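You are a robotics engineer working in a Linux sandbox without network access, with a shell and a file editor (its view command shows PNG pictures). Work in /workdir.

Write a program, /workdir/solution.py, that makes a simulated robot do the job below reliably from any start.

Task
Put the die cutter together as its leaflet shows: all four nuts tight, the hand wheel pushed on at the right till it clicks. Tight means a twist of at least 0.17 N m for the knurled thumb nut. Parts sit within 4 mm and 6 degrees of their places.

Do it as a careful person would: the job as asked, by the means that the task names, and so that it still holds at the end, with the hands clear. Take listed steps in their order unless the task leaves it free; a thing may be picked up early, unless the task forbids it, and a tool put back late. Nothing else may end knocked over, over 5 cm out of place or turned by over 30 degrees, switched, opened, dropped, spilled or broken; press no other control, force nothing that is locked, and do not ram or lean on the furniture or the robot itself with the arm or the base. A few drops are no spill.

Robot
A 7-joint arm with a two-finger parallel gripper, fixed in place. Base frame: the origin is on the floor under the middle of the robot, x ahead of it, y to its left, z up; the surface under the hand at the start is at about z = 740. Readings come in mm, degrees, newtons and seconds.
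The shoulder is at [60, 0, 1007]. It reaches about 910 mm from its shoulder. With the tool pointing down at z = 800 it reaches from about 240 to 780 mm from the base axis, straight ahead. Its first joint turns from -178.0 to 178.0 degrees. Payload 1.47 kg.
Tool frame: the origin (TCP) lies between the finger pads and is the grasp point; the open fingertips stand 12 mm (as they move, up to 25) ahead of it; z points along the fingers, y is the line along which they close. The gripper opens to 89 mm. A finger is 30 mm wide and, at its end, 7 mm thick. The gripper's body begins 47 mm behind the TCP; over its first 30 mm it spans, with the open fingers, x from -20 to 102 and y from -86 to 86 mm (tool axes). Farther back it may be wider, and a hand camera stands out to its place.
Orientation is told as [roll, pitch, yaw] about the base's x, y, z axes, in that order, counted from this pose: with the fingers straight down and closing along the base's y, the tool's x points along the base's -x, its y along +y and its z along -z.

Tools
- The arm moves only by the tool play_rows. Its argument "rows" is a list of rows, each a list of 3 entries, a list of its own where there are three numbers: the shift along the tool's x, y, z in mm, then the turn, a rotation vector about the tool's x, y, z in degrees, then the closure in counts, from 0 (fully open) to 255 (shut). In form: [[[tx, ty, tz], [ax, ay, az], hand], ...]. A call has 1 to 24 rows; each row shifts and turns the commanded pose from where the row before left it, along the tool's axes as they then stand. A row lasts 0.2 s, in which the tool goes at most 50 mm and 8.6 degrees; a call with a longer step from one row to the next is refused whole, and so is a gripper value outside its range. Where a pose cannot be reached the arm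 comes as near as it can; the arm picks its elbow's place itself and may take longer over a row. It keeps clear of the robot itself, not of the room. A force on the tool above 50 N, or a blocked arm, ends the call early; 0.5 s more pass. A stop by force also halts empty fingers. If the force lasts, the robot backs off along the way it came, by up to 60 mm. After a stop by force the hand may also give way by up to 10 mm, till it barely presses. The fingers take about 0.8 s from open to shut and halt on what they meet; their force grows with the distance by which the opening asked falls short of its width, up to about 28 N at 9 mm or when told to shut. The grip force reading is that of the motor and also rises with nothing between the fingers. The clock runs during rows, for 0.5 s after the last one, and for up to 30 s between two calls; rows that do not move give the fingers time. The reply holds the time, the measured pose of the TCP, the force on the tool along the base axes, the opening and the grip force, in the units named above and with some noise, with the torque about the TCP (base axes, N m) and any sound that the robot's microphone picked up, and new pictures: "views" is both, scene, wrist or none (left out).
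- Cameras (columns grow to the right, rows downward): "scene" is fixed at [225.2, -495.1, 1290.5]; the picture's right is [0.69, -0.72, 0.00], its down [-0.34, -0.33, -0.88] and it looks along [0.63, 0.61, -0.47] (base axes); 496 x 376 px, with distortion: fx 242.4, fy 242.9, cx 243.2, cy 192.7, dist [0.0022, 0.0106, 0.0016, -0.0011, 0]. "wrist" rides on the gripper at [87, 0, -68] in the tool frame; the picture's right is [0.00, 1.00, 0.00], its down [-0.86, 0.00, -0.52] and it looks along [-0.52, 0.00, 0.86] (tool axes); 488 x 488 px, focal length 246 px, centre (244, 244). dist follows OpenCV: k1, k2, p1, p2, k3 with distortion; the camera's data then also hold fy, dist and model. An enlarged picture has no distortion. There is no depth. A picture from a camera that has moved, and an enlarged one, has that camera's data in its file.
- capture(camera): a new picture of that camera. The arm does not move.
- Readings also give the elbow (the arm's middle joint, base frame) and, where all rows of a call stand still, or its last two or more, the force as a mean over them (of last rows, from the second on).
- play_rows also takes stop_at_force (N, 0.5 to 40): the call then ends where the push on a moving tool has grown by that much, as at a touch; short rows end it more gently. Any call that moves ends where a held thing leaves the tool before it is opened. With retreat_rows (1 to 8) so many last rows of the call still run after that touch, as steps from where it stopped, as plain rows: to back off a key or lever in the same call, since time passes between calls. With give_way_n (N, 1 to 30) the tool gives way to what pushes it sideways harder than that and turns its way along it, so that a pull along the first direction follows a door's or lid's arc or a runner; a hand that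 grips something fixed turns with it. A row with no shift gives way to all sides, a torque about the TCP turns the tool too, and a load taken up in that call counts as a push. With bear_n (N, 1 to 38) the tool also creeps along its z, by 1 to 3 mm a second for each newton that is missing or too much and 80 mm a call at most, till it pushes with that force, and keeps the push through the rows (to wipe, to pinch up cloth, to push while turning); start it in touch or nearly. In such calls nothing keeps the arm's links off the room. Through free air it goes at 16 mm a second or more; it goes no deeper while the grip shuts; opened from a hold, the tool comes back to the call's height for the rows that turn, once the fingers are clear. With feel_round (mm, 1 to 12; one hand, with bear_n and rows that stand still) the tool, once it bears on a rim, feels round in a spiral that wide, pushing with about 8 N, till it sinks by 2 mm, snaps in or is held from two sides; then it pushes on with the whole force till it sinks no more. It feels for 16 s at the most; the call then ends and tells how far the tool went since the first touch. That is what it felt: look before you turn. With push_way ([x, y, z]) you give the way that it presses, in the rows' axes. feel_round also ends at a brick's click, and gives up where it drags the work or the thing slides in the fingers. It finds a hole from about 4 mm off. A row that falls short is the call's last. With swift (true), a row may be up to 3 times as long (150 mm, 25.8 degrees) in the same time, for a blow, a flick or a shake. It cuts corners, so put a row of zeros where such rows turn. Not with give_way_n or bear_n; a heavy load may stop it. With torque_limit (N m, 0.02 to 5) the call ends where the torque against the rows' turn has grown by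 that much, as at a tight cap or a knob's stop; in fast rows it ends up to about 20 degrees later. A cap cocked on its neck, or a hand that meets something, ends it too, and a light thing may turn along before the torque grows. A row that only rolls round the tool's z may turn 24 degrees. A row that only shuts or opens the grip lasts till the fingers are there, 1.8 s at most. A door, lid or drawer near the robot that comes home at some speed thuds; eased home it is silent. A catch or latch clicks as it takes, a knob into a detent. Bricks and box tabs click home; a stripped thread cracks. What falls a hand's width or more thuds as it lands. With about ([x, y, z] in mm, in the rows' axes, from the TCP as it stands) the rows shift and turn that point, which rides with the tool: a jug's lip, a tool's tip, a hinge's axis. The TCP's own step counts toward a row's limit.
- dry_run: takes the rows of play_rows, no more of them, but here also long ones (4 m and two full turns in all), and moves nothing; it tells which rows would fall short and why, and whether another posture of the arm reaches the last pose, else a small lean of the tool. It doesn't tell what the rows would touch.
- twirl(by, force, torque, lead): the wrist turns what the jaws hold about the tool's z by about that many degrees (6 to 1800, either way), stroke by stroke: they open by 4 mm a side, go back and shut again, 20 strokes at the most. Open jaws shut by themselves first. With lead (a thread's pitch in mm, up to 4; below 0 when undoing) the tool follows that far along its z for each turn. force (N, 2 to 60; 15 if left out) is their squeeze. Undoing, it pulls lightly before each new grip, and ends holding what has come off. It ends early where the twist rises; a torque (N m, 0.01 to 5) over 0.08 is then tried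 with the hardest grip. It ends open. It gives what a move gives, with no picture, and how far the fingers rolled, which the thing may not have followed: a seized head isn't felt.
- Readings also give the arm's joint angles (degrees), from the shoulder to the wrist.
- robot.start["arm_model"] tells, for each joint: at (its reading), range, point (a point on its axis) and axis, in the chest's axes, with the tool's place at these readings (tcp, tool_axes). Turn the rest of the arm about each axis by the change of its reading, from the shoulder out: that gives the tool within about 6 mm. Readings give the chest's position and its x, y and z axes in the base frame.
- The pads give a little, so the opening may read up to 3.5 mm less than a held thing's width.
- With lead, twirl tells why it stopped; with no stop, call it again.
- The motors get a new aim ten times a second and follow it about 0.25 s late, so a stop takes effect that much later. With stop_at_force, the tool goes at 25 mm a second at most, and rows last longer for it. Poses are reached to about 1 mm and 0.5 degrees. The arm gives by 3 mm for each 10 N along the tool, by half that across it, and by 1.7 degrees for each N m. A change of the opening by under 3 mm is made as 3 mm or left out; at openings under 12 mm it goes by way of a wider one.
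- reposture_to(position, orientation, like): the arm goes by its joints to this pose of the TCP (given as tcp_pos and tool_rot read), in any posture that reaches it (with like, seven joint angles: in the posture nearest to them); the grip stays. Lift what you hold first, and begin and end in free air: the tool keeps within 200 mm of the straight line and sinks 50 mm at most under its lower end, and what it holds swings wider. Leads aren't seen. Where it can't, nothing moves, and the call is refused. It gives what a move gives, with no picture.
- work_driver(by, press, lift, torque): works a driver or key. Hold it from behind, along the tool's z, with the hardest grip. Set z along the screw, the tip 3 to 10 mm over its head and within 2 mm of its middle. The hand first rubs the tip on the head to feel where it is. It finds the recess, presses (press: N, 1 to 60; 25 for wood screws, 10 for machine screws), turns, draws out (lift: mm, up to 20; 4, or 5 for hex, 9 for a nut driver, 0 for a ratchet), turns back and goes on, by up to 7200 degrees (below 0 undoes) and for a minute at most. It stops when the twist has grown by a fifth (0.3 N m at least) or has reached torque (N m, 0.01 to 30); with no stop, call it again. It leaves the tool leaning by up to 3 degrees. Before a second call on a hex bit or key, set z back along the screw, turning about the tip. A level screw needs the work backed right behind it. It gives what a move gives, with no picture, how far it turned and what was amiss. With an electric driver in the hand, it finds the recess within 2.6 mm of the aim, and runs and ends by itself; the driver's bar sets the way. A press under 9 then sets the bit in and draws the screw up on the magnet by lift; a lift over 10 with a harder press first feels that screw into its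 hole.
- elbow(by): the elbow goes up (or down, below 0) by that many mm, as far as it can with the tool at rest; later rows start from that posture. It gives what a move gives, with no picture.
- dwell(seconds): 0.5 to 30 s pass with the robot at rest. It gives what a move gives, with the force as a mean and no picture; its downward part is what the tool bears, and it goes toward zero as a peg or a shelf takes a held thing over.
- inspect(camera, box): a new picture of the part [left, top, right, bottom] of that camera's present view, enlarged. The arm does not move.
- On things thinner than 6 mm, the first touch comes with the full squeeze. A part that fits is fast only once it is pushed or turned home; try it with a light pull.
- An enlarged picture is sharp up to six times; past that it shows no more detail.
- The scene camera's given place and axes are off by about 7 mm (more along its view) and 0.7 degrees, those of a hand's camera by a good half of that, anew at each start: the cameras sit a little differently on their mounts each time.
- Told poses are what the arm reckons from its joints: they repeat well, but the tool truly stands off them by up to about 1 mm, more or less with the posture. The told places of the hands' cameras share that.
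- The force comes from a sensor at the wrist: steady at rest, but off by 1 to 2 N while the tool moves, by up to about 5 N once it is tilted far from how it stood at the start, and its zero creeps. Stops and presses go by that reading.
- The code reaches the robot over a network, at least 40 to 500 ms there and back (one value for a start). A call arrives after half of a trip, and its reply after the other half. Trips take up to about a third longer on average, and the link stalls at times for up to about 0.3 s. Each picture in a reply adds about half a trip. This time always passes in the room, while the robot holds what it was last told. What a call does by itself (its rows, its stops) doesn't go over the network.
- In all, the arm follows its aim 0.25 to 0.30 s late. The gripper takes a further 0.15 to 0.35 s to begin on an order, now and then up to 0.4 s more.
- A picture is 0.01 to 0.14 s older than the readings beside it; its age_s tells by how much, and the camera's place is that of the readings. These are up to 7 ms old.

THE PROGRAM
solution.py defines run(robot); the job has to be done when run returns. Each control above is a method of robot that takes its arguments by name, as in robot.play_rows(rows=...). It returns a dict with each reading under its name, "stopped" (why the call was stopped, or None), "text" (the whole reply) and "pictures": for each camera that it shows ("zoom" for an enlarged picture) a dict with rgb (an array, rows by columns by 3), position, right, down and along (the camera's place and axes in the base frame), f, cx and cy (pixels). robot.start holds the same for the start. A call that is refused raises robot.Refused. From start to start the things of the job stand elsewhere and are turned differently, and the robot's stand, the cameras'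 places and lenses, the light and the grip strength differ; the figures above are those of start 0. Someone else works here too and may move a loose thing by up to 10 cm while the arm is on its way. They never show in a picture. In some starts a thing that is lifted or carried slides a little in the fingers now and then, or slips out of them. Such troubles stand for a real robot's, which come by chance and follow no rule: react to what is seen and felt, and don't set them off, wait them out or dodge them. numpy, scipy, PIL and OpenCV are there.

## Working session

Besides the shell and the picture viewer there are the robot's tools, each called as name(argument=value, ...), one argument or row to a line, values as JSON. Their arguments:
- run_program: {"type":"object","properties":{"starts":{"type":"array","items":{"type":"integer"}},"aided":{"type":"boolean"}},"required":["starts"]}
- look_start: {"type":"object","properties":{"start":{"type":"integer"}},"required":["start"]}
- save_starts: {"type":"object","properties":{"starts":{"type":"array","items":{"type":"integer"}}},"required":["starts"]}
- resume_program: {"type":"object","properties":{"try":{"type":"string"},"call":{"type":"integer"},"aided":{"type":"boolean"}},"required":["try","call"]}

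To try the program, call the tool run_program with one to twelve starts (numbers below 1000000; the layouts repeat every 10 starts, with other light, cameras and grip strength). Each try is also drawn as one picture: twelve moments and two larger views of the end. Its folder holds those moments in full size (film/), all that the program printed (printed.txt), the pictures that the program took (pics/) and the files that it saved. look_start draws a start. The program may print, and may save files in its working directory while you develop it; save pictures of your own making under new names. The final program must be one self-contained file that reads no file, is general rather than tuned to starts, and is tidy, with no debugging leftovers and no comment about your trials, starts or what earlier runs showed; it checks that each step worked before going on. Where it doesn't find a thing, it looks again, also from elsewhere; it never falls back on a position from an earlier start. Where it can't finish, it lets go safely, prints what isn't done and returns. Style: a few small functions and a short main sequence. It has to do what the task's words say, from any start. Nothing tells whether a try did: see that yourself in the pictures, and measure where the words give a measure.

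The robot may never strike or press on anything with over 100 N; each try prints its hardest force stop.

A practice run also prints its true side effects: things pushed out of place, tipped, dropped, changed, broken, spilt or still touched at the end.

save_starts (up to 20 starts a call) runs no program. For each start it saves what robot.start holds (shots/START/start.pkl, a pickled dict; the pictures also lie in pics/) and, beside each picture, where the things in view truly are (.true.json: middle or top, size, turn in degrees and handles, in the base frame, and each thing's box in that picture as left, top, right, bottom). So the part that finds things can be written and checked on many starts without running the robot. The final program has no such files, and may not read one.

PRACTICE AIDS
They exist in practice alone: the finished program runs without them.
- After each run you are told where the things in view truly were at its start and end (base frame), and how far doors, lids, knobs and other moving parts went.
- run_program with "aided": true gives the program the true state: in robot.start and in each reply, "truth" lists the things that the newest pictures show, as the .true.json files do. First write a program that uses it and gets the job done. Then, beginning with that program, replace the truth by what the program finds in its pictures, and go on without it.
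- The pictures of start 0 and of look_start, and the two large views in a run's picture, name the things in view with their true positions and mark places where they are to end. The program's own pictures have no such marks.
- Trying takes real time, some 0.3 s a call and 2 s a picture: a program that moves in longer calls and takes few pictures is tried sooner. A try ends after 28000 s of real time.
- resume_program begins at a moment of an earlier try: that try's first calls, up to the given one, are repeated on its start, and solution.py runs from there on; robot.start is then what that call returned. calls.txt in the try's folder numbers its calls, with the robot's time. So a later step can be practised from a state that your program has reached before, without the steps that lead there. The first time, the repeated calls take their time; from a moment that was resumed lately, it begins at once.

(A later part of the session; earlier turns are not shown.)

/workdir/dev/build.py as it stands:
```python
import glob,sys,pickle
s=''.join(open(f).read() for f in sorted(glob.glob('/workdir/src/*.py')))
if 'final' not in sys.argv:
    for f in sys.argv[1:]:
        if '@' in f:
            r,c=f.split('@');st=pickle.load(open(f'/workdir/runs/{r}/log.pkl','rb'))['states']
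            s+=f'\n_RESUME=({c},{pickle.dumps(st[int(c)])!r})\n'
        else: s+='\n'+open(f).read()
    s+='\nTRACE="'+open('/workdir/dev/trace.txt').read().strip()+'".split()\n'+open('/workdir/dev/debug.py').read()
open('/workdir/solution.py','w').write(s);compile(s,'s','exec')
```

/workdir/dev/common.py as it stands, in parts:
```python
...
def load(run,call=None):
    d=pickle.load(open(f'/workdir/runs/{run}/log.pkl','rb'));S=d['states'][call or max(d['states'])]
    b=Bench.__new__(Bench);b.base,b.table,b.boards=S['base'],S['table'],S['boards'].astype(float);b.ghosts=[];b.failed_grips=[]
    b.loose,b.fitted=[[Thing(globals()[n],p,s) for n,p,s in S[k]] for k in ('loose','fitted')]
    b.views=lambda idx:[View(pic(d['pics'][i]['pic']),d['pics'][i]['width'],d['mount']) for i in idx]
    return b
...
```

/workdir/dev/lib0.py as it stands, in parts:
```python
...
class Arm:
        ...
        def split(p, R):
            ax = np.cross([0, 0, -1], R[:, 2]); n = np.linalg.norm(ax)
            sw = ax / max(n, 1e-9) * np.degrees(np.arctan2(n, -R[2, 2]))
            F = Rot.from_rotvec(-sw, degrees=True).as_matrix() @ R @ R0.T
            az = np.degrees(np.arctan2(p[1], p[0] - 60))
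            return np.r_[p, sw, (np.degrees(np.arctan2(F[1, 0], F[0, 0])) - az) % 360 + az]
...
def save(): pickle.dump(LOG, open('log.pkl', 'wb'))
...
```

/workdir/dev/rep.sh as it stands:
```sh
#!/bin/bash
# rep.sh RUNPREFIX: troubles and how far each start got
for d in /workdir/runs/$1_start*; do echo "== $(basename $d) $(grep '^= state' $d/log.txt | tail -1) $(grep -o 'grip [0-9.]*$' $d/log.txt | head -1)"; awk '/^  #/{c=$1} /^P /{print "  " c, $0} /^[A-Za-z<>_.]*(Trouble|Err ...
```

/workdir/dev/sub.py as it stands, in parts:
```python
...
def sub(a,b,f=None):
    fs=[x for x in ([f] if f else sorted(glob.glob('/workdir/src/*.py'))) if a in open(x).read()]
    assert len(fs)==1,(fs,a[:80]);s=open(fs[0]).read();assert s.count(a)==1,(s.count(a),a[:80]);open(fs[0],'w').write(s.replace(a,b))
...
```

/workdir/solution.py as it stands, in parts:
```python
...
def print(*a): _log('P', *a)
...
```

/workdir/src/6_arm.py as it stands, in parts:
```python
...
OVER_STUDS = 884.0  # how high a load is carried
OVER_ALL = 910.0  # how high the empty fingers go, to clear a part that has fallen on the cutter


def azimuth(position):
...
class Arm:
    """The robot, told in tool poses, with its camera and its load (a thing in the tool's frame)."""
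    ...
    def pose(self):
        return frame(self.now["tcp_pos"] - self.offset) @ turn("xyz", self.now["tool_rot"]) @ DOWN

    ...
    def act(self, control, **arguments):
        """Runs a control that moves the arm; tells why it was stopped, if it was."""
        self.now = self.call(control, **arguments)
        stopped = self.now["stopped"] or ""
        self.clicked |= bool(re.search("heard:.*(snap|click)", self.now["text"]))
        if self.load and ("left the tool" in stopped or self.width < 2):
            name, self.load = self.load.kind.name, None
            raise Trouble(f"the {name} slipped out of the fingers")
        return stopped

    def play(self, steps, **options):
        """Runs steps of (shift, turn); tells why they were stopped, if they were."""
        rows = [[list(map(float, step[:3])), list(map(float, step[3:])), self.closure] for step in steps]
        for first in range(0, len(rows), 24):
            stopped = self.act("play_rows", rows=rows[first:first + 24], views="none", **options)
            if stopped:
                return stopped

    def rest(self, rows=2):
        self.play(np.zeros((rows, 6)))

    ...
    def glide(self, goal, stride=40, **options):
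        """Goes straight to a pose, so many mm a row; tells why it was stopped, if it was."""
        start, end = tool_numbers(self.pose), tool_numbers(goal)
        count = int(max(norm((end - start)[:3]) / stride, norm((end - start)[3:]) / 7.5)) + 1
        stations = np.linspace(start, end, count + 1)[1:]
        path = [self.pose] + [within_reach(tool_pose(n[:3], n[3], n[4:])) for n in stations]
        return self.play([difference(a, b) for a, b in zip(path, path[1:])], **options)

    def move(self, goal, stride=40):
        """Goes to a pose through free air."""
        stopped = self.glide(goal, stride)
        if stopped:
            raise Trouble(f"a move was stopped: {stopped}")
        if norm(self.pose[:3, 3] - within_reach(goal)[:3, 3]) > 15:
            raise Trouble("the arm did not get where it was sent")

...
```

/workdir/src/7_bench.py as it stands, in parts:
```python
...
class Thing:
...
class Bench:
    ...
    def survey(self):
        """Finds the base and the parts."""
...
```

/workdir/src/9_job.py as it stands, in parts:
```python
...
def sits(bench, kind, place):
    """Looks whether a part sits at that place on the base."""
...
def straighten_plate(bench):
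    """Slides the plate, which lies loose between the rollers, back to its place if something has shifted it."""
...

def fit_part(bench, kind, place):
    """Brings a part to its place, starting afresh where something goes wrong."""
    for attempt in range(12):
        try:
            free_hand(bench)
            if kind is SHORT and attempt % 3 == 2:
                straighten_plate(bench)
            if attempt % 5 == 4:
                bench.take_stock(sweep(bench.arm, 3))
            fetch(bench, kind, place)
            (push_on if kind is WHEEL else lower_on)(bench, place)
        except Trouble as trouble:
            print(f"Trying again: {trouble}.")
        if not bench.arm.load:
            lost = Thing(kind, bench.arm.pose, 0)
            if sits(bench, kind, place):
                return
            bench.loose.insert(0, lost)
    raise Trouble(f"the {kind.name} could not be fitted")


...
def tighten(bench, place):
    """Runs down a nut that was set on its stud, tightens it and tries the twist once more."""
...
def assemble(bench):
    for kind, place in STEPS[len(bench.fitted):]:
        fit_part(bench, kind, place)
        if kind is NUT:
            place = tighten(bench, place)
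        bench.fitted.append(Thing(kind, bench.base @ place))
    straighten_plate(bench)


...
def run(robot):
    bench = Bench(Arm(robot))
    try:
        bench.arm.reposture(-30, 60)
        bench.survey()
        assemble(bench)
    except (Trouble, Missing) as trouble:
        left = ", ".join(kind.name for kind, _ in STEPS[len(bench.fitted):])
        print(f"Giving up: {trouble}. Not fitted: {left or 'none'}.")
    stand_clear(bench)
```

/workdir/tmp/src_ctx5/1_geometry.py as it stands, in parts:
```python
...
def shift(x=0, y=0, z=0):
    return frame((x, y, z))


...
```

```bash
cd /workdir && dev/rep.sh 033 120
```

```text
== 033_start221 = state 863 15 grip 27.8
== 033_start222 = state 991 15 grip 25.1
== 033_start223 = state 1147 15 grip 27.8
  #101 P Trying again: the tall block slipped out of the fingers.
  #317 P Trying again: the tall block slipped out of the fingers.
  #899 P Trying again: the nut slipped out of the fingers.
== 033_start224 = state 861 15 grip 28.2
  #597 P Trying again: the fingers missed the nut.
== 033_start225 = state 842 15 grip 27.2
== 033_start226 = state 841 15 grip 28.0
== 033_start227 = state 982 15 grip 27.8
  #563 P Trying again: the nut slipped out of the fingers.
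  #849 P Trying again: the fingers missed the nut.
== 033_start228 = state 939 15 grip 28.0
  #457 P Trying again: the cap slipped out of the fingers.
== 033_start229 = state 1086 15 grip 27.5
  #303 P Trying again: the short block slipped out of the fingers.
  #875 P Trying again: the nut slipped out of the fingers.
== 033_start230 = state 841 15 grip 28.0
== 033_start231 = state 1103 15 grip 27.3
  #336 P Trying again: the short block slipped out of the fingers.
  #554 P Trying again: the cap slipped out of the fingers.
  #706 P Trying again: the bridge slipped out of the fingers.
  #751 P Trying again: the bridge slipped out of the fingers.
== 033_start232 = state 975 15 grip 28.1
```

```bash
cd /workdir && python - <<'EOF'
import pickle,glob
for s in (221,223,231):
    D=pickle.load(open(f'runs/033_start{s}/log.pkl','rb'))
    for p in D['pics'][::-1]:
        t=p['truth'];t=t['things'] if isinstance(t,dict) and 'things' in t else t
        w=[x for x in (t or []) if 'wheel' in x['name']]
        if w: print(s,D['base'][:2,3].round(),{k:v for k,v in w[0].items() if k in('centre','turn_deg','turn','yaw')});break
EOF
python dev/build.py final && awk 'length>120{print FILENAME": "FNR}' solution.py; python -m pyflakes solution.py 2>&1 | head; python - <<'EOF'
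import ast,re,collections
src=open('/workdir/solution.py').read();t=ast.parse(src)
names=collections.Counter(re.findall(r'[A-Za-z_][A-Za-z_0-9]*',src))
for n in ast.walk(t):
    if isinstance(n,(ast.FunctionDef,ast.ClassDef)) and names[n.name]<2 and not n.name.startswith('__'): print('unused',n.name)
    if isinstance(n,ast.FunctionDef):
        used={m.id for m in ast.walk(n) if isinstance(m,ast.Name) and isinstance(m.ctx,ast.Load)}
        for m in ast.walk(n):
            if isinstance(m,ast.Name) and isinstance(m.ctx,ast.Store) and m.id not in used and m.id!='_': print('unused local',n.name,m.id)
        for a in n.args.args:
            if a.arg not in used and a.arg!='self': print('unused arg',n.name,a.arg)
for n in t.body:
    if isinstance(n,ast.Assign):
        for m in ast.walk(n.targets[0]):
            if isinstance(m,ast.Name) and names[m.id]<2: print('unused',m.id)
    if isinstance(n,(ast.Import,ast.ImportFrom)):
        for a in n.names:
            if names[a.asname or a.name]<2: print('unused import',a.name)
print(len(src.split('\n')),'lines; longest functions',sorted([(n.end_lineno-n.lineno+1,n.name) for n in ast.walk(t) if isinstance(n,ast.FunctionDef)])[-5:])
EOF
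grep -n -i -E "open\(|truth|pickle|print\(|debug|trial" solution.py; cp solution.py tmp/solution_034.py; md5sum solution.py
```

```text
221 [614. -19.] {'centre': [615.0, -86.0, 792.0], 'yaw': 0.0}
223 [615.  79.] {'centre': [615.0, 15.0, 792.0], 'yaw': 0.0}
231 [616. -21.] {'centre': [615.0, -86.0, 792.0], 'yaw': 0.0}
python3.13: No module named pyflakes
unused run
1426 lines; longest functions [(19, 'find_base'), (19, 'fit_part'), (20, 'find_edges'), (22, 'hides'), (22, 'take')]
1366:            print(f"Trying again: {trouble}.")
1424:        print(f"Giving up: {trouble}. Not fitted: {left or 'none'}.")
fdeaf9d7e7f2f3f770b128a06bcf1ffd  solution.py
```

run_program(
  starts=[50,51,52,53,54,55,56,57,58,59],
  aided=false,
)

```text
start 50: the program ran to its end; ended at 2784 s after 1153 calls; force stops 0; side effects: none; picture: runs/034_start50/film.png
truly, at the start (base frame, mm): tall bearing block middle [717.0, 44.0, 763.0], turned 137.0 degrees; tall bearing block middle [707.0, -41.0, 763.0], turned -48.0 degrees; short bearing block middle [582.0, 503.0, 758.0], turned 83.0 degrees; short bearing block middle [391.0, 95.0, 758.0], turned -34.0 degrees; bearing cap middle [641.0, 382.0, 754.0], turned 143.0 degrees; bearing cap middle [342.0, 358.0, 746.0], turned -148.0 degrees; cutting plate middle [701.0, 204.0, 759.0], turned -89.0 degrees; top bridge middle [748.0, 298.0, 761.0], turned -175.0 degrees; black drive roller middle [667.0, -180.0, 762.0], turned -1.0 degrees; steel top roller middle [732.0, -174.0, 762.0], turned -1.0 degrees; hand wheel middle [595.0, -182.0, 775.0], turned -73.0 degrees; knurled thumb nut middle [398.0, 3.0, 747.0], turned -134.0 degrees; knurled thumb nut middle [421.0, -127.0, 747.0], turned -94.0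 degrees; knurled thumb nut middle [525.0, -202.0, 755.0], turned 89.0 degrees; knurled thumb nut middle [462.0, -156.0, 747.0], turned -12.0 degrees; title plaque middle [559.0, -385.0, 752.0], turned -90.0 degrees
truly, at the end (base frame, mm): tall bearing block middle [564.0, 71.0, 775.0], turned 90.0 degrees; tall bearing block middle [565.0, -11.0, 775.0], turned -90.0 degrees; short bearing block middle [565.0, 71.0, 816.0], turned 90.0 degrees; short bearing block middle [565.0, -11.0, 816.0], turned -90.0 degrees; bearing cap middle [566.0, 71.0, 841.0], turned 90.0 degrees; bearing cap middle [564.0, -11.0, 841.0], turned 90.0 degrees; cutting plate middle [566.0, 31.0, 809.0], turned -90.0 degrees; top bridge middle [564.0, 30.0, 860.0], turned 90.0 degrees; black drive roller middle [565.0, 25.0, 792.0], turned 0.0 degrees; steel top roller middle [565.0, 31.0, 829.0], turned -180.0 degrees; hand wheel middle [565.0, -36.0, 792.0], turned 0.0 degrees; knurled thumb nut middle [538.0, 71.0, 859.0], turned -152.0 degrees; knurled thumb nut middle [538.0, -11.0, 859.0], turned -116.0 degrees; knurled thumb nut middle [592.0, -11.0, 859.0], turned 99.0 degrees; knurled thumb nut middle [592.0, 71.0, 859.0], turned -81.0 degrees; narrow parts board middle [632.0, -182.0, 745.0], turned -91.0 degrees
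Trying again: the nut slipped out of the fingers.
Trying again: the nut is no longer where it was.
Trying again: the nut slipped out of the fingers.
Trying again: the fingers missed the nut.
Trying again: the nut slipped out of the fingers.

start 51: the program ran to its end; ended at 2388 s after 1053 calls; force stops 0; side effects: none; picture: runs/034_start51/film.png
truly, at the start (base frame, mm): tall bearing block middle [405.0, -161.0, 763.0], turned -78.0 degrees; tall bearing block middle [371.0, 166.0, 763.0], turned 120.0 degrees; short bearing block middle [775.0, -53.0, 758.0], turned -158.0 degrees; short bearing block middle [571.0, 298.0, 766.0], turned 37.0 degrees; bearing cap middle [766.0, 39.0, 746.0], turned 144.0 degrees; bearing cap middle [669.0, 397.0, 752.0], turned 30.0 degrees; cutting plate middle [735.0, 170.0, 759.0], turned -90.0 degrees; top bridge middle [828.0, 307.0, 760.0], turned -21.0 degrees; black drive roller middle [720.0, -219.0, 762.0], turned -6.0 degrees; steel top roller middle [785.0, -219.0, 762.0], turned -6.0 degrees; hand wheel middle [648.0, -214.0, 775.0], turned -79.0 degrees; knurled thumb nut middle [492.0, -33.0, 747.0], turned 43.0 degrees; knurled thumb nut middle [442.0, -232.0, 747.0], turned 128.0 degrees; knurled thumb nut middle [454.0, -310.0, 747.0], turned -55.0 degrees; knurled thumb nut middle [552.0, -286.0, 755.0], turned 152.0 degrees; narrow parts board middle [686.0, -218.0, 745.0], turned -96.0 degrees
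truly, at the end (base frame, mm): tall bearing block middle [615.0, 22.0, 775.0], turned -90.0 degrees; short bearing block middle [615.0, 21.0, 816.0], turned -90.0 degrees; short bearing block middle [615.0, -61.0, 816.0], turned 90.0 degrees; bearing cap middle [614.0, -61.0, 841.0], turned 90.0 degrees; bearing cap middle [615.0, 21.0, 841.0], turned 90.0 degrees; cutting plate middle [616.0, -20.0, 809.0], turned -90.0 degrees; top bridge middle [615.0, -20.0, 860.0], turned 90.0 degrees; black drive roller middle [615.0, -26.0, 792.0], turned 0.0 degrees; steel top roller middle [615.0, -20.0, 829.0], turned 180.0 degrees; knurled thumb nut middle [642.0, -61.0, 859.0], turned 166.0 degrees; knurled thumb nut middle [588.0, -61.0, 859.0], turned 147.0 degrees; knurled thumb nut middle [588.0, 21.0, 859.0], turned 20.0 degrees; knurled thumb nut middle [642.0, 21.0, 859.0], turned -155.0 degrees; narrow parts board middle [684.0, -218.0, 745.0], turned -96.0 degrees; wide parts board middle [675.0, 245.0, 748.0], turned -90.0 degrees
Trying again: the tall block slipped out of the fingers.
Trying again: the cap slipped out of the fingers.
Trying again: the nut slipped out of the fingers.

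start 52: the program ran to its end; ended at 2522 s after 1170 calls; force stops 0; side effects: none; picture: runs/034_start52/film.png
truly, at the start (base frame, mm): tall bearing block middle [487.0, -2.0, 763.0], turned 15.0 degrees; tall bearing block middle [650.0, -9.0, 753.0], turned -84.0 degrees; short bearing block middle [613.0, 529.0, 758.0], turned -94.0 degrees; short bearing block middle [630.0, 185.0, 751.0], turned -90.0 degrees; bearing cap middle [739.0, 94.0, 746.0], turned -170.0 degrees; bearing cap middle [464.0, 119.0, 746.0], turned -48.0 degrees; cutting plate middle [729.0, 270.0, 759.0], turned -90.0 degrees; top bridge middle [780.0, 379.0, 761.0], turned -147.0 degrees; black drive roller middle [709.0, -123.0, 762.0], turned 0.0 degrees; steel top roller middle [774.0, -115.0, 762.0], turned 0.0 degrees; hand wheel middle [637.0, -125.0, 775.0], turned -72.0 degrees; knurled thumb nut middle [545.0, -21.0, 747.0], turned 147.0 degrees; knurled thumb nut middle [483.0, -137.0, 747.0], turned 165.0 degrees; knurled thumb nut middle [447.0, -200.0, 747.0], turned -172.0 degrees; knurled thumb nut middle [529.0, -250.0, 747.0], turned -1.0 degrees
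truly, at the end (base frame, mm): tall bearing block middle [615.0, 121.0, 775.0], turned 90.0 degrees; tall bearing block middle [615.0, 39.0, 775.0], turned 89.0 degrees; short bearing block middle [615.0, 122.0, 816.0], turned -90.0 degrees; short bearing block middle [615.0, 39.0, 816.0], turned -90.0 degrees; bearing cap middle [615.0, 120.0, 841.0], turned 90.0 degrees; bearing cap middle [614.0, 38.0, 841.0], turned -90.0 degrees; cutting plate middle [615.0, 80.0, 809.0], turned -90.0 degrees; top bridge middle [614.0, 79.0, 860.0], turned 90.0 degrees; black drive roller middle [614.0, 74.0, 792.0], turned 0.0 degrees; steel top roller middle [615.0, 81.0, 829.0], turned 0.0 degrees; knurled thumb nut middle [588.0, 39.0, 859.0], turned 89.0 degrees; knurled thumb nut middle [642.0, 121.0, 859.0], turned 144.0 degrees; knurled thumb nut middle [588.0, 121.0, 859.0], turned 164.0 degrees; knurled thumb nut middle [642.0, 39.0, 859.0], turned 97.0 degrees; narrow parts board middle [674.0, -125.0, 745.0], turned -90.0 degrees
Trying again: the short block slipped out of the fingers.
Trying again: the cap slipped out of the fingers.
Trying again: the cap is no longer where it was.
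Trying again: the cap slipped out of the fingers.

start 53: the program ran to its end; ended at 2221 s after 1020 calls; force stops 0; side effects: none; picture: runs/034_start53/film.png
truly, at the start (base frame, mm): tall bearing block middle [436.0, -32.0, 763.0], turned 100.0 degrees; tall bearing block middle [478.0, 161.0, 763.0], turned 103.0 degrees; short bearing block middle [547.0, 364.0, 766.0], turned 112.0 degrees; short bearing block middle [461.0, 481.0, 758.0], turned 3.0 degrees; bearing cap middle [661.0, 373.0, 754.0], turned 106.0 degrees; bearing cap middle [701.0, 188.0, 751.0], turned -159.0 degrees; cutting plate middle [735.0, 270.0, 759.0], turned -90.0 degrees; top bridge middle [815.0, 367.0, 761.0], turned -14.0 degrees; black drive roller middle [717.0, -168.0, 762.0], turned -8.0 degrees; steel top roller middle [782.0, -170.0, 762.0], turned -8.0 degrees; hand wheel middle [645.0, -160.0, 775.0], turned -81.0 degrees; knurled thumb nut middle [586.0, -87.0, 755.0], turned 82.0 degrees; knurled thumb nut middle [566.0, -131.0, 755.0], turned 137.0 degrees; knurled thumb nut middle [413.0, -101.0, 747.0], turned 106.0 degrees; knurled thumb nut middle [545.0, -240.0, 750.0], turned 4.0 degrees
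truly, at the end (base frame, mm): tall bearing block middle [615.0, 121.0, 775.0], turned 90.0 degrees; tall bearing block middle [615.0, 40.0, 775.0], turned 90.0 degrees; short bearing block middle [615.0, 121.0, 816.0], turned 90.0 degrees; short bearing block middle [615.0, 39.0, 816.0], turned -90.0 degrees; bearing cap middle [615.0, 121.0, 841.0], turned 90.0 degrees; bearing cap middle [615.0, 40.0, 841.0], turned -90.0 degrees; cutting plate middle [615.0, 80.0, 809.0], turned -90.0 degrees; top bridge middle [616.0, 80.0, 860.0], turned -90.0 degrees; black drive roller middle [615.0, 74.0, 792.0], turned 0.0 degrees; steel top roller middle [615.0, 80.0, 829.0], turned 0.0 degrees; knurled thumb nut middle [642.0, 39.0, 859.0], turned 56.0 degrees; knurled thumb nut middle [642.0, 121.0, 859.0], turned 149.0 degrees; knurled thumb nut middle [588.0, 121.0, 859.0], turned 103.0 degrees; knurled thumb nut middle [588.0, 39.0, 859.0], turned 76.0 degrees; narrow parts board middle [681.0, -165.0, 745.0], turned -99.0 degrees
Trying again: the tall block slipped out of the fingers.
Trying again: the fingers missed the cap.
Trying again: the bridge slipped out of the fingers.

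start 54: the program ran to its end; ended at 1904 s after 816 calls; force stops 0; side effects: none; picture: runs/034_start54/film.png
truly, at the start (base frame, mm): tall bearing block middle [652.0, -148.0, 763.0], turned -64.0 degrees; tall bearing block middle [664.0, 235.0, 771.0], turned 43.0 degrees; short bearing block middle [517.0, 403.0, 758.0], turned 32.0 degrees; short bearing block middle [746.0, -102.0, 758.0], turned 9.0 degrees; bearing cap middle [675.0, 329.0, 754.0], turned 9.0 degrees; bearing cap middle [524.0, 182.0, 754.0], turned 33.0 degrees; cutting plate middle [701.0, 119.0, 759.0], turned -89.0 degrees; top bridge middle [769.0, 294.0, 761.0], turned 58.0 degrees; black drive roller middle [674.0, -295.0, 762.0], turned -2.0 degrees; steel top roller middle [739.0, -290.0, 762.0], turned -2.0 degrees; hand wheel middle [602.0, -295.0, 775.0], turned -74.0 degrees; knurled thumb nut middle [503.0, -178.0, 747.0], turned 148.0 degrees; knurled thumb nut middle [404.0, -227.0, 747.0], turned -25.0 degrees; knurled thumb nut middle [460.0, -257.0, 747.0], turned -146.0 degrees; knurled thumb nut middle [505.0, -328.0, 755.0], turned 59.0 degrees; narrow parts board middle [640.0, -296.0, 745.0], turned -92.0 degrees
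truly, at the end (base frame, mm): tall bearing block middle [564.0, -111.0, 775.0], turned -90.0 degrees; tall bearing block middle [565.0, -29.0, 775.0], turned 90.0 degrees; short bearing block middle [565.0, -112.0, 816.0], turned -90.0 degrees; short bearing block middle [565.0, -29.0, 816.0], turned 90.0 degrees; bearing cap middle [565.0, -29.0, 841.0], turned -90.0 degrees; bearing cap middle [565.0, -111.0, 841.0], turned 90.0 degrees; cutting plate middle [565.0, -71.0, 809.0], turned -90.0 degrees; top bridge middle [566.0, -70.0, 860.0], turned -90.0 degrees; black drive roller middle [564.0, -75.0, 792.0], turned 0.0 degrees; steel top roller middle [566.0, -70.0, 829.0], turned -180.0 degrees; knurled thumb nut middle [538.0, -29.0, 859.0], turned 167.0 degrees; knurled thumb nut middle [538.0, -111.0, 859.0], turned 4.0 degrees; knurled thumb nut middle [592.0, -29.0, 859.0], turned -89.0 degrees; knurled thumb nut middle [592.0, -111.0, 859.0], turned 112.0 degrees; wide parts board middle [640.0, 193.0, 748.0], turned -89.0 degrees

start 55: the program ran to its end; ended at 192 s after 111 calls; force stops 0; side effects: none; picture: runs/034_start55/film.png
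truly, at the start (base frame, mm): tall bearing block middle [560.0, 256.0, 771.0], turned -97.0 degrees; tall bearing block middle [663.0, 80.0, 747.0], turned -93.0 degrees; short bearing block middle [411.0, 58.0, 758.0], turned -71.0 degrees; short bearing block middle [344.0, 120.0, 758.0], turned 177.0 degrees; bearing cap middle [603.0, 328.0, 754.0], turned -167.0 degrees; bearing cap middle [501.0, 367.0, 754.0], turned 113.0 degrees; cutting plate middle [677.0, 168.0, 759.0], turned -93.0 degrees; top bridge middle [698.0, 280.0, 761.0], turned 28.0 degrees; black drive roller middle [674.0, -243.0, 762.0], turned 1.0 degrees; steel top roller middle [739.0, -234.0, 762.0], turned 1.0 degrees; hand wheel middle [602.0, -247.0, 775.0], turned -71.0 degrees; knurled thumb nut middle [516.0, -214.0, 755.0], turned 5.0 degrees; knurled thumb nut middle [383.0, -224.0, 747.0], turned 61.0 degrees; knurled thumb nut middle [544.0, -287.0, 755.0], turned 149.0 degrees; knurled thumb nut middle [314.0, -202.0, 747.0], turned -5.0 degrees; wide parts board middle [622.0, 246.0, 748.0], turned -93.0 degrees
truly, at the end (base frame, mm): tall bearing block middle [566.0, 21.0, 775.0], turned -89.0 degrees; tall bearing block middle [663.0, 80.0, 747.0], turned -93.0 degrees; short bearing block middle [411.0, 58.0, 758.0], turned -71.0 degrees; short bearing block middle [344.0, 120.0, 758.0], turned 177.0 degrees; bearing cap middle [603.0, 328.0, 754.0], turned -167.0 degrees; bearing cap middle [501.0, 367.0, 754.0], turned 113.0 degrees; cutting plate middle [677.0, 168.0, 759.0], turned -93.0 degrees; top bridge middle [698.0, 280.0, 761.0], turned 28.0 degrees; black drive roller middle [674.0, -243.0, 762.0], turned 1.0 degrees; steel top roller middle [739.0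, -234.0, 762.0], turned 1.0 degrees; hand wheel middle [602.0, -247.0, 775.0], turned -71.0 degrees; knurled thumb nut middle [516.0, -214.0, 755.0], turned 5.0 degrees; knurled thumb nut middle [383.0, -224.0, 747.0], turned 61.0 degrees; knurled thumb nut middle [544.0, -287.0, 755.0], turned 149.0 degrees; knurled thumb nut middle [314.0, -202.0, 747.0], turned -5.0 degrees; wide parts board middle [622.0, 246.0, 748.0], turned -93.0 degrees
Trying again: the tall block slipped out of the fingers.
Giving up: a move was stopped: stopped in row 1: the held thing left the tool; the commanded pose is now the measured one. Not fitted: tall block, tall block, drive roller, cutting plate, short block, short block, steel roller, cap, cap, bridge, nut, nut, nut, nut, hand wheel.

start 56: the program ran to its end; ended at 795 s after 491 calls; force stops 0; side effects: none; picture: runs/034_start56/film.png
truly, at the start (base frame, mm): tall bearing block middle [683.0, 73.0, 763.0], turned 135.0 degrees; tall bearing block middle [693.0, 184.0, 763.0], turned 53.0 degrees; short bearing block middle [382.0, 283.0, 758.0], turned -93.0 degrees; short bearing block middle [369.0, 414.0, 758.0], turned 50.0 degrees; bearing cap middle [459.0, 381.0, 746.0], turned -107.0 degrees; bearing cap middle [464.0, 611.0, 746.0], turned 136.0 degrees; cutting plate middle [700.0, 321.0, 759.0], turned -89.0 degrees; top bridge middle [679.0, 514.0, 761.0], turned -77.0 degrees; black drive roller middle [677.0, -78.0, 762.0], turned -2.0 degrees; steel top roller middle [742.0, -73.0, 762.0], turned -2.0 degrees; hand wheel middle [605.0, -78.0, 775.0], turned -74.0 degrees; knurled thumb nut middle [399.0, 71.0, 747.0], turned -76.0 degrees; knurled thumb nut middle [563.0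, -2.0, 755.0], turned 105.0 degrees; knurled thumb nut middle [407.0, -18.0, 747.0], turned 20.0 degrees; knurled thumb nut middle [451.0, -166.0, 747.0], turned -15.0 degrees
truly, at the end (base frame, mm): tall bearing block middle [565.0, 171.0, 775.0], turned 90.0 degrees; tall bearing block middle [565.0, 90.0, 775.0], turned 90.0 degrees; short bearing block middle [565.0, 90.0, 816.0], turned -90.0 degrees; short bearing block middle [565.0, 171.0, 816.0], turned -90.0 degrees; bearing cap middle [565.0, 89.0, 841.0], turned -90.0 degrees; bearing cap middle [564.0, 171.0, 841.0], turned 90.0 degrees; cutting plate middle [566.0, 130.0, 809.0], turned -90.0 degrees; top bridge middle [677.0, 512.0, 761.0], turned -76.0 degrees; black drive roller middle [565.0, 123.0, 792.0], turned 0.0 degrees; steel top roller middle [566.0, 131.0, 829.0], turned -180.0 degrees; hand wheel middle [604.0, -78.0, 775.0], turned -74.0 degrees; knurled thumb nut middle [399.0, 71.0, 747.0], turned -76.0 degrees; knurled thumb nut middle [562.0, -2.0, 755.0], turned 105.0 degrees; knurled thumb nut middle [407.0, -18.0, 747.0], turned 20.0 degrees; knurled thumb nut middle [451.0, -166.0, 747.0], turned -15.0 degrees; narrow parts board middle [642.0, -79.0, 745.0], turned -92.0 degrees
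Trying again: the bridge slipped out of the fingers.
Giving up: a move was stopped: stopped in row 1: the held thing left the tool; the commanded pose is now the measured one. Not fitted: bridge, nut, nut, nut, nut, hand wheel.

start 57: the program ran to its end; ended at 2202 s after 876 calls; force stops 0; side effects: none; picture: runs/034_start57/film.png
truly, at the start (base frame, mm): tall bearing block middle [409.0, 130.0, 763.0], turned -56.0 degrees; tall bearing block middle [493.0, -133.0, 763.0], turned 56.0 degrees; short bearing block middle [769.0, -11.0, 758.0], turned -80.0 degrees; short bearing block middle [384.0, 304.0, 758.0], turned -28.0 degrees; bearing cap middle [602.0, 362.0, 754.0], turned -71.0 degrees; bearing cap middle [490.0, 140.0, 746.0], turned 145.0 degrees; cutting plate middle [752.0, 178.0, 759.0], turned -87.0 degrees; top bridge middle [812.0, 325.0, 761.0], turned -144.0 degrees; black drive roller middle [705.0, -268.0, 762.0], turned 0.0 degrees; steel top roller middle [770.0, -261.0, 762.0], turned 0.0 degrees; hand wheel middle [633.0, -270.0, 775.0], turned -73.0 degrees; knurled thumb nut middle [495.0, -29.0, 747.0], turned 94.0 degrees; knurled thumb nut middle [363.0, -131.0, 747.0], turned 129.0 degrees; knurled thumb nut middle [424.0, -166.0, 747.0], turned 138.0 degrees; knurled thumb nut middle [508.0, -287.0, 747.0], turned -71.0 degrees
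truly, at the end (base frame, mm): tall bearing block middle [615.0, 21.0, 775.0], turned 91.0 degrees; short bearing block middle [615.0, 21.0, 816.0], turned 91.0 degrees; short bearing block middle [615.0, -61.0, 816.0], turned -90.0 degrees; bearing cap middle [614.0, 21.0, 841.0], turned -90.0 degrees; bearing cap middle [615.0, -61.0, 841.0], turned 90.0 degrees; cutting plate middle [616.0, -19.0, 809.0], turned -90.0 degrees; top bridge middle [616.0, -20.0, 860.0], turned 90.0 degrees; black drive roller middle [615.0, -26.0, 792.0], turned 0.0 degrees; steel top roller middle [615.0, -20.0, 829.0], turned -180.0 degrees; knurled thumb nut middle [642.0, -61.0, 859.0], turned -105.0 degrees; knurled thumb nut middle [642.0, 21.0, 859.0], turned 122.0 degrees; knurled thumb nut middle [588.0, 21.0, 859.0], turned 113.0 degrees; knurled thumb nut middle [588.0, -61.0, 859.0], turned 59.0 degrees
Trying again: the tall block slipped out of the fingers.
Trying again: the nut slipped out of the fingers.

start 58: the program ran to its end; ended at 2109 s after 932 calls; force stops 0; side effects: none; picture: runs/034_start58/film.png
truly, at the start (base frame, mm): tall bearing block middle [445.0, 262.0, 763.0], turned -161.0 degrees; tall bearing block middle [745.0, 25.0, 763.0], turned -10.0 degrees; short bearing block middle [514.0, 353.0, 766.0], turned -164.0 degrees; short bearing block middle [666.0, 106.0, 758.0], turned 159.0 degrees; bearing cap middle [726.0, 449.0, 754.0], turned 143.0 degrees; bearing cap middle [604.0, 505.0, 746.0], turned 67.0 degrees; cutting plate middle [695.0, 244.0, 759.0], turned -88.0 degrees; top bridge middle [784.0, 347.0, 759.0], turned -87.0 degrees; black drive roller middle [659.0, -172.0, 762.0], turned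 0.0 degrees; steel top roller middle [724.0, -165.0, 762.0], turned 0.0 degrees; hand wheel middle [587.0, -175.0, 775.0], turned -72.0 degrees; knurled thumb nut middle [463.0, 21.0, 747.0], turned 90.0 degrees; knurled thumb nut middle [502.0, -102.0, 755.0], turned -82.0 degrees; knurled thumb nut middle [376.0, -104.0, 747.0], turned -90.0 degrees; knurled thumb nut middle [441.0, -218.0, 747.0], turned -148.0 degrees; snap button middle [518.0, -420.0, 752.0], turned 90.0 degrees
truly, at the end (base frame, mm): tall bearing block middle [565.0, 71.0, 775.0], turned 90.0 degrees; tall bearing block middle [565.0, -11.0, 775.0], turned -90.0 degrees; short bearing block middle [565.0, 71.0, 816.0], turned 90.0 degrees; short bearing block middle [565.0, -11.0, 816.0], turned 90.0 degrees; bearing cap middle [564.0, 71.0, 841.0], turned 90.0 degrees; bearing cap middle [565.0, -11.0, 841.0], turned 90.0 degrees; cutting plate middle [565.0, 30.0, 809.0], turned -90.0 degrees; top bridge middle [565.0, 30.0, 860.0], turned 90.0 degrees; black drive roller middle [565.0, 24.0, 792.0], turned 0.0 degrees; steel top roller middle [565.0, 30.0, 829.0], turned 180.0 degrees; hand wheel middle [565.0, -36.0, 792.0], turned 1.0 degrees; knurled thumb nut middle [592.0, 71.0, 859.0], turned -144.0 degrees; knurled thumb nut middle [538.0, -11.0, 859.0], turned -65.0 degrees; knurled thumb nut middle [538.0, 71.0, 859.0], turned -131.0 degrees; knurled thumb nut middle [592.0, -11.0, 859.0], turned -56.0 degrees; narrow parts board middle [624.0, -175.0, 745.0], turned -90.0 degrees
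Trying again: the cap is no longer where it was.

start 59: the program ran to its end; ended at 1988 s after 904 calls; force stops 0; side effects: none; picture: runs/034_start59/film.png
truly, at the start (base frame, mm): tall bearing block middle [706.0, 149.0, 763.0], turned 83.0 degrees; tall bearing block middle [680.0, 23.0, 763.0], turned 175.0 degrees; short bearing block middle [619.0, 182.0, 764.0], turned -22.0 degrees; short bearing block middle [445.0, 179.0, 758.0], turned 11.0 degrees; bearing cap middle [651.0, 424.0, 754.0], turned -172.0 degrees; bearing cap middle [749.0, 372.0, 754.0], turned 138.0 degrees; cutting plate middle [684.0, 267.0, 759.0], turned -90.0 degrees; top bridge middle [605.0, 548.0, 753.0], turned -56.0 degrees; black drive roller middle [673.0, -124.0, 762.0], turned -1.0 degrees; steel top roller middle [738.0, -118.0, 762.0], turned -1.0 degrees; hand wheel middle [601.0, -126.0, 775.0], turned -73.0 degrees; knurled thumb nut middle [362.0, 4.0, 747.0], turned 79.0 degrees; knurled thumb nut middle [532.0, -103.0, 755.0], turned 89.0 degrees; knurled thumb nut middle [465.0, -83.0, 747.0], turned 120.0 degrees; knurled thumb nut middle [448.0, -129.0, 747.0], turned -24.0 degrees
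truly, at the end (base frame, mm): tall bearing block middle [565.0, 122.0, 775.0], turned 90.0 degrees; tall bearing block middle [565.0, 40.0, 775.0], turned 90.0 degrees; short bearing block middle [565.0, 39.0, 816.0], turned -90.0 degrees; short bearing block middle [565.0, 121.0, 816.0], turned -90.0 degrees; bearing cap middle [565.0, 121.0, 841.0], turned 90.0 degrees; bearing cap middle [565.0, 39.0, 841.0], turned 90.0 degrees; cutting plate middle [565.0, 81.0, 809.0], turned -90.0 degrees; top bridge middle [565.0, 81.0, 860.0], turned -90.0 degrees; black drive roller middle [565.0, 74.0, 792.0], turned 0.0 degrees; hand wheel middle [566.0, 14.0, 792.0], turned 0.0 degrees; knurled thumb nut middle [592.0, 39.0, 859.0], turned -28.0 degrees; knurled thumb nut middle [538.0, 39.0, 859.0], turned 37.0 degrees; knurled thumb nut middle [592.0, 121.0, 859.0], turned 97.0 degrees; knurled thumb nut middle [538.0, 121.0, 859.0], turned -59.0 degrees; narrow parts board middle [638.0, -126.0, 745.0], turned -91.0 degrees; title plaque middle [559.0, -335.0, 752.0], turned -90.0 degrees
Trying again: the short block slipped out of the fingers.
```

```bash
cd /workdir && for d in runs/034_start*; do echo "== $d"; cat $d/printed.txt | cut -c1-160; done; md5sum solution.py
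```

```text
== runs/034_start50
Trying again: the nut slipped out of the fingers.
Trying again: the nut is no longer where it was.
Trying again: the nut slipped out of the fingers.
Trying again: the fingers missed the nut.
Trying again: the nut slipped out of the fingers.
== runs/034_start51
Trying again: the tall block slipped out of the fingers.
Trying again: the cap slipped out of the fingers.
Trying again: the nut slipped out of the fingers.
== runs/034_start52
Trying again: the short block slipped out of the fingers.
Trying again: the cap slipped out of the fingers.
Trying again: the cap is no longer where it was.
Trying again: the cap slipped out of the fingers.
== runs/034_start53
Trying again: the tall block slipped out of the fingers.
Trying again: the fingers missed the cap.
Trying again: the bridge slipped out of the fingers.
== runs/034_start54
== runs/034_start55
Trying again: the tall block slipped out of the fingers.
Giving up: a move was stopped: stopped in row 1: the held thing left the tool; the commanded pose is now the measured one. Not fitted: tall block, tall block, d
== runs/034_start56
Trying again: the bridge slipped out of the fingers.
Giving up: a move was stopped: stopped in row 1: the held thing left the tool; the commanded pose is now the measured one. Not fitted: bridge, nut, nut, nut, nu
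== runs/034_start57
Trying again: the tall block slipped out of the fingers.
Trying again: the nut slipped out of the fingers.
== runs/034_start58
Trying again: the cap is no longer where it was.
== runs/034_start59
Trying again: the short block slipped out of the fingers.
fdeaf9d7e7f2f3f770b128a06bcf1ffd  solution.py
```

```bash
cd /workdir && tail -n 22 runs/034_start55/calls.txt | tr '\n' ';'; echo; tail -n 18 runs/034_start56/calls.txt | tr '\n' ';'; echo; ls runs/034_start55/pics | tail -8 | tr '\n' ' '; ls runs/034_start56/pics | tail -8 | tr '\n' ' '; echo; grep -h -B1 -A3 "slipped out" runs/03[13]_start2*/log.txt runs/028_start2*/log.txt | grep -E "^  #" | grep -o -E "play_ [0-9]+|w [0-9.]+ (STOP stopped in row [0-9]+: the held|)" | paste - - | sort | uniq -c | sort -rn | head -30
```

```text
90 159.4 s play_rows;91 159.8 s inspect;92 163.1 s play_rows;93 164.1 s play_rows;94 167.1 s play_rows;95 168.4 s play_rows;96 169.4 s play_rows;97 169.7 s inspect;98 173.2 s play_rows;99 174.8 s play_rows;100 176.0 s play_rows;101 178.3 s play_rows;102 180.3 s play_rows;103 183.4 s play_rows;104 184.4 s play_rows;105 185.4 s play_rows;106 185.7 s inspect;107 187.0 s play_rows;108 187.2 s inspect;109 189.1 s play_rows;110 189.9 s play_rows;111 191.8 s play_rows;
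474 759.5 s play_rows;475 759.8 s inspect;476 763.1 s play_rows;477 764.0 s play_rows;478 764.2 s inspect;479 773.0 s play_rows;480 773.9 s play_rows;481 776.9 s play_rows;482 778.4 s play_rows;483 779.3 s play_rows;484 779.5 s inspect;485 783.2 s play_rows;486 784.7 s play_rows;487 785.9 s play_rows;488 788.5 s play_rows;489 789.8 s play_rows;490 791.2 s play_rows;491 795.1 s play_rows;
109_zoom.json 109_zoom.png 116_zoom.json 116_zoom.png 127_zoom.json 127_zoom.png 129_zoom.json 129_zoom.png 518_zoom.json 518_zoom.png 521_zoom.json 521_zoom.png 525_zoom.json 525_zoom.png 531_zoom.json 531_zoom.png 
     36 play_ 1	w 0.0 
      8 play_ 4	w 0.0 
      5 play_ 9	w 0.0 
      4 play_ 7	w 0.0 STOP stopped in row 7: the held
      4 play_ 7	w 0.0 
      4 play_ 6	w 0.0 STOP stopped in row 6: the held
      4 play_ 6	w 0.0 STOP stopped in row 4: the held
      4 play_ 2	w 0.0 
      4 play_ 1	w 88.8 
      3 play_ 14	w 0.0 
      2 play_ 7	w 0.0 STOP stopped in row 5: the held
      2 play_ 6	w 0.0 
      2 play_ 5	w 0.0 
      2 play_ 15	w 0.0 
      2 play_ 11	w 0.0 
      2 play_ 10	w 0.0 
      1 w 0.0 STOP stopped in row 13: the held	play_ 1
      1 w 0.0 	w 0.0 
      1 w 0.0 	play_ 8
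      1 w 0.0 	play_ 23
      1 play_ 7	w 41.2 STOP stopped in row 7: the held
      1 play_ 6	w 4.4 STOP stopped in row 6: the held
      1 play_ 5	w 24.8 STOP stopped in row 5: the held
      1 play_ 3	w 0.0 
      1 play_ 23	w 0.0 
      1 play_ 22	w 0.0 STOP stopped in row 6: the held
      1 play_ 21	w 25.2 STOP stopped in row 18: the held
      1 play_ 20	w 0.0 
      1 play_ 19	w 48.1 STOP stopped in row 19: the held
      1 play_ 19	w 0.0 STOP stopped in row 16: the held
```

```bash
cd /workdir && python - <<'EOF'
from PIL import Image, ImageDraw
import glob
fs=['034_start55/pics/127_zoom.png','034_start55/pics/129_zoom.png',sorted(glob.glob('runs/034_start55/film/*'))[-1][5:],'034_start56/pics/531_zoom.png',sorted(glob.glob('runs/034_start56/film/*'))[-1][5:]]
out=Image.new('RGB',(1500,300))
for k,f in enumerate(fs):
    im=Image.open('runs/'+f).convert('RGB');w,h=im.size
    if 'film' in f: im=im.crop((int(w*.3),int(h*.2),int(w*.3)+int(h*.6),int(h*.8)))
    c=im.resize((300,300),Image.LANCZOS);ImageDraw.Draw(c).text((3,3),f[4:],fill=(0,0,255));out.paste(c,(300*k,0))
out.save('tmp/m.png')
EOF
grep -h -E "^  #.*(w 0\.[0-9] |the held)" runs/02[2-8]_start*/log.txt runs/03*_start2*/log.txt | grep -c "row 1: the held"; for f in runs/02[2-8]_start*/log.txt runs/033*/log.txt; do grep -E "^  #|^P " $f | grep -B1 "slipped out" | grep "^  #" | grep -v "the held" | sed "s|^|${f:5:12}|" | cut -c1-150; done | head
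```

```text
4
```

View /workdir/tmp/m.png

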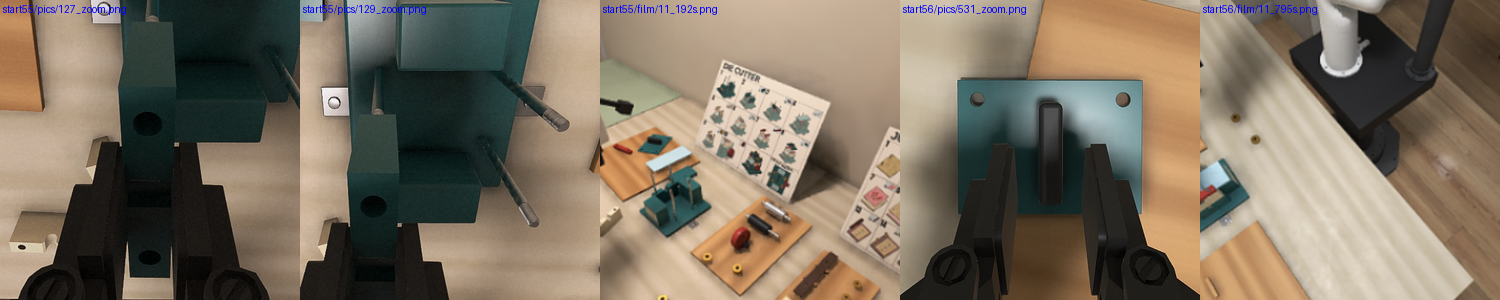

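```bash
cd /workdir && cp solution.py tmp/final_keep.py && cat > solution.py <<'EOF'
def run(robot):
    print(robot.start["stopped"], robot.start["width"], robot.start["tcp_pos"])
    for _ in range(3):
        r = robot.play_rows(rows=[[[0, 0, -10], [0, 0, 0], 255]] * 2, views="none")
        print(r["stopped"], r["width"], r["tcp_pos"])
EOF
```

```text
(no output)
```

resume_program(
  try="034_start55",
  call=109,
)

```text
start 55: the program ran to its end; ended at 192 s after 3 calls; force stops 0; side effects: none; picture: runs/035_start55/film.png
truly, at the start (base frame, mm): tall bearing block middle [560.0, 256.0, 771.0], turned -97.0 degrees; tall bearing block middle [663.0, 80.0, 747.0], turned -93.0 degrees; short bearing block middle [411.0, 58.0, 758.0], turned -71.0 degrees; short bearing block middle [344.0, 120.0, 758.0], turned 177.0 degrees; bearing cap middle [603.0, 328.0, 754.0], turned -167.0 degrees; bearing cap middle [501.0, 367.0, 754.0], turned 113.0 degrees; cutting plate middle [677.0, 168.0, 759.0], turned -93.0 degrees; top bridge middle [698.0, 280.0, 761.0], turned 28.0 degrees; black drive roller middle [674.0, -243.0, 762.0], turned 1.0 degrees; steel top roller middle [739.0, -234.0, 762.0], turned 1.0 degrees; hand wheel middle [602.0, -247.0, 775.0], turned -71.0 degrees; knurled thumb nut middle [516.0, -214.0, 755.0], turned 5.0 degrees; knurled thumb nut middle [383.0, -224.0, 747.0], turned 61.0 degrees; knurled thumb nut middle [544.0, -287.0, 755.0], turned 149.0 degrees; knurled thumb nut middle [314.0, -202.0, 747.0], turned -5.0 degrees; wide parts board middle [622.0, 246.0, 748.0], turned -93.0 degrees
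truly, at the end (base frame, mm): tall bearing block middle [566.0, 21.0, 775.0], turned -89.0 degrees; tall bearing block middle [663.0, 80.0, 747.0], turned -93.0 degrees; short bearing block middle [411.0, 58.0, 758.0], turned -71.0 degrees; short bearing block middle [344.0, 120.0, 758.0], turned 177.0 degrees; bearing cap middle [603.0, 328.0, 754.0], turned -167.0 degrees; bearing cap middle [501.0, 367.0, 754.0], turned 113.0 degrees; cutting plate middle [677.0, 168.0, 759.0], turned -93.0 degrees; top bridge middle [698.0, 280.0, 761.0], turned 28.0 degrees; black drive roller middle [674.0, -243.0, 762.0], turned 1.0 degrees; steel top roller middle [739.0, -234.0, 762.0], turned 1.0 degrees; hand wheel middle [602.0, -247.0, 775.0], turned -71.0 degrees; knurled thumb nut middle [516.0, -214.0, 755.0], turned 5.0 degrees; knurled thumb nut middle [383.0, -224.0, 747.0], turned 61.0 degrees; knurled thumb nut middle [544.0, -287.0, 755.0], turned 149.0 degrees; knurled thumb nut middle [314.0, -202.0, 747.0], turned -5.0 degrees; wide parts board middle [622.0, 246.0, 748.0], turned -93.0 degrees
stopped in row 2: the held thing left the tool; the commanded pose is now the measured one 0.0 [564.6, 21.7, 927.1]
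stopped in row 1: the held thing left the tool; the commanded pose is now the measured one 0.0 [564.2, 21.8, 934.6]
None 0.0 [564.7, 21.8, 954.8]
None 0.0 [564.0, 21.7, 974.7]
```

```bash
cd /workdir && cp tmp/final_keep.py solution.py && cat dev/sub.py
```

```text
import glob
def sub(a,b,f=None):
    fs=[x for x in ([f] if f else sorted(glob.glob('/workdir/src/*.py'))) if a in open(x).read()]
    assert len(fs)==1,(fs,a[:80]);s=open(fs[0]).read();assert s.count(a)==1,(s.count(a),a[:80]);open(fs[0],'w').write(s.replace(a,b))
def swap(start,end,new,f=None):
    fs=[x for x in ([f] if f else sorted(glob.glob('/workdir/src/*.py'))) if start in open(x).read()]
    assert len(fs)==1,(fs,start);s=open(fs[0]).read();a=s.index(start);b=s.index(end,a+1) if end else len(s);open(fs[0],'w').write(s[:a]+new+s[b:])
```

```bash
cd /workdir && python - <<'EOF'
exec(open('dev/sub.py').read())
sub('''        """Goes to a pose through free air."""
        stopped = self.glide(goal, stride)
        if stopped:
''','''        """Goes to a pose through free air; a stop for a slip that is known already is no reason to stay."""
        for _ in range(3):
            stopped = self.glide(goal, stride)
            if SLIPPED not in stopped:
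                break
        if stopped:
''')
sub('''if self.load and ("left the tool" in stopped or self.width < 2):''','''if self.load and (SLIPPED in stopped or self.width < 2):''')
sub('''OVER_ALL = 910.0  # how high the empty fingers go, to clear a part that has fallen on the cutter
''','''OVER_ALL = 910.0  # how high the empty fingers go, to clear a part that has fallen on the cutter
SLIPPED = "left the tool"  # the robot's words for a stop after a slip
''')
sub('''            if stopped:
                return stopped

    def rest''','''            if stopped:
                return stopped
        return ""

    def rest''')
sub('''def fit_part(bench, kind, place):''','''def insist(step, *arguments):
    """Does a step, and does it again if something goes wrong in it."""
    for _ in range(2):
        try:
            return step(*arguments)
        except Trouble as trouble:
            print(f"Trying again: {trouble}.")
    return step(*arguments)


def fit_part(bench, kind, place):''')
sub('''            if sits(bench, kind, place):
                return
            bench.loose.insert(0, lost)''','''            if insist(sits, bench, kind, place):
                return
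            bench.loose.insert(0, lost)''')
sub('''            place = tighten(bench, place)
        bench.fitted.append(Thing(kind, bench.base @ place))
    straighten_plate(bench)''','''            place = insist(tighten, bench, place)
        bench.fitted.append(Thing(kind, bench.base @ place))
    insist(straighten_plate, bench)''')
sub("        bench.survey()\n","        insist(bench.survey)\n")
EOF
grep -n "glide(\|\.play(" src/*.py | cut -c1-150; sed -n '/^def straighten_plate/,/^def insist/p' src/9_job.py
```

```text
src/6_arm.py:101:        self.play(np.zeros((rows, 6)))
src/6_arm.py:107:    def glide(self, goal, stride=40, **options):
src/6_arm.py:113:        return self.play([difference(a, b) for a, b in zip(path, path[1:])], **options)
src/6_arm.py:118:            stopped = self.glide(goal, stride)
src/6_arm.py:149:            self.glide(tool_pose(polar(bearing, 400, 1000), yaw))
src/9_job.py:54:    if not arm.glide(tool, 4, stop_at_force=4):
src/9_job.py:73:    if arm.glide(shift(z=rise) @ arm.pose, 5, stop_at_force=20):
src/9_job.py:106:    if not arm.glide(shift(z=7) @ tool, 4, stop_at_force=5):
src/9_job.py:107:        arm.glide(shift(z=-2) @ tool, 1, stop_at_force=3)
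src/9_job.py:125:    if not arm.glide(tool, 4, stop_at_force=5):
src/9_job.py:126:        arm.glide(push @ tool, 3, stop_at_force=6)
src/9_job.py:188:            arm.glide(shift(z=4) @ goal, 4, stop_at_force=12)
src/9_job.py:190:        arm.glide(shift(z=-0.5) @ goal, 1, stop_at_force=6)
src/9_job.py:202:        if arm.glide(shift(z=max(entry - 5, 0)) @ tool, 1, stop_at_force=4) and attempt:
src/9_job.py:203:            arm.play(np.zeros((2, 6)), bear_n=5, feel_round=3)
src/9_job.py:217:        arm.glide(shift(*way) @ tool, 1, stop_at_force=5)
src/9_job.py:219:            arm.play(np.zeros((2, 6)), bear_n=35, feel_round=3, push_way=(way @ arm.pose[:3, :3]).tolist())
src/9_job.py:249:                arm.glide(shift(z=0.5) @ goal @ grip.pose, 1, stop_at_force=15)
def straighten_plate(bench):
    """Slides the plate, which lies loose between the rollers, back to its place if something has shifted it."""
    arm, rest, seat = bench.arm, bench.without(PLATE), bench.base @ dict(STEPS)[PLATE]
    for _ in range(5):
        views = views_of(arm, seat[:3, 3], 220, (90, 180, 270))
        guesses = [fit(views, PLATE.shape, seat @ shift(x) @ turn("z", yaw), FLAT, (10, 8, 6, 4, 3), rest.machine())
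                   for x, yaw in product(range(-48, 49, 8), (-6, 0, 6))]
        plate = rest.best(PLATE, [seat, *guesses], views)
        if plate.score > SURE:
            if is_near(plate.pose, seat, 2.8):
                return
            with suppress(Trouble):
                grip, part, goal = plan_slide(rest, plate, seat)
                take(rest, plate, views, grip, part)
                arm.glide(shift(z=0.5) @ goal @ grip.pose, 1, stop_at_force=15)
                let_go(arm)
    raise Trouble("the cutting plate is not at its place")


def insist(step, *arguments):
```

```bash
cd /workdir && python dev/build.py final && cp solution.py tmp/solution_037.py && cat >> solution.py <<'EOF'

def run(robot):
    arm = Arm(robot)
    arm.closure = 255
    print(arm.now["stopped"], arm.pose[:3, 3])
    arm.move(shift(z=40) @ arm.pose)
    print(arm.now["stopped"], arm.pose[:3, 3])
EOF
```

```text
(no output)
```

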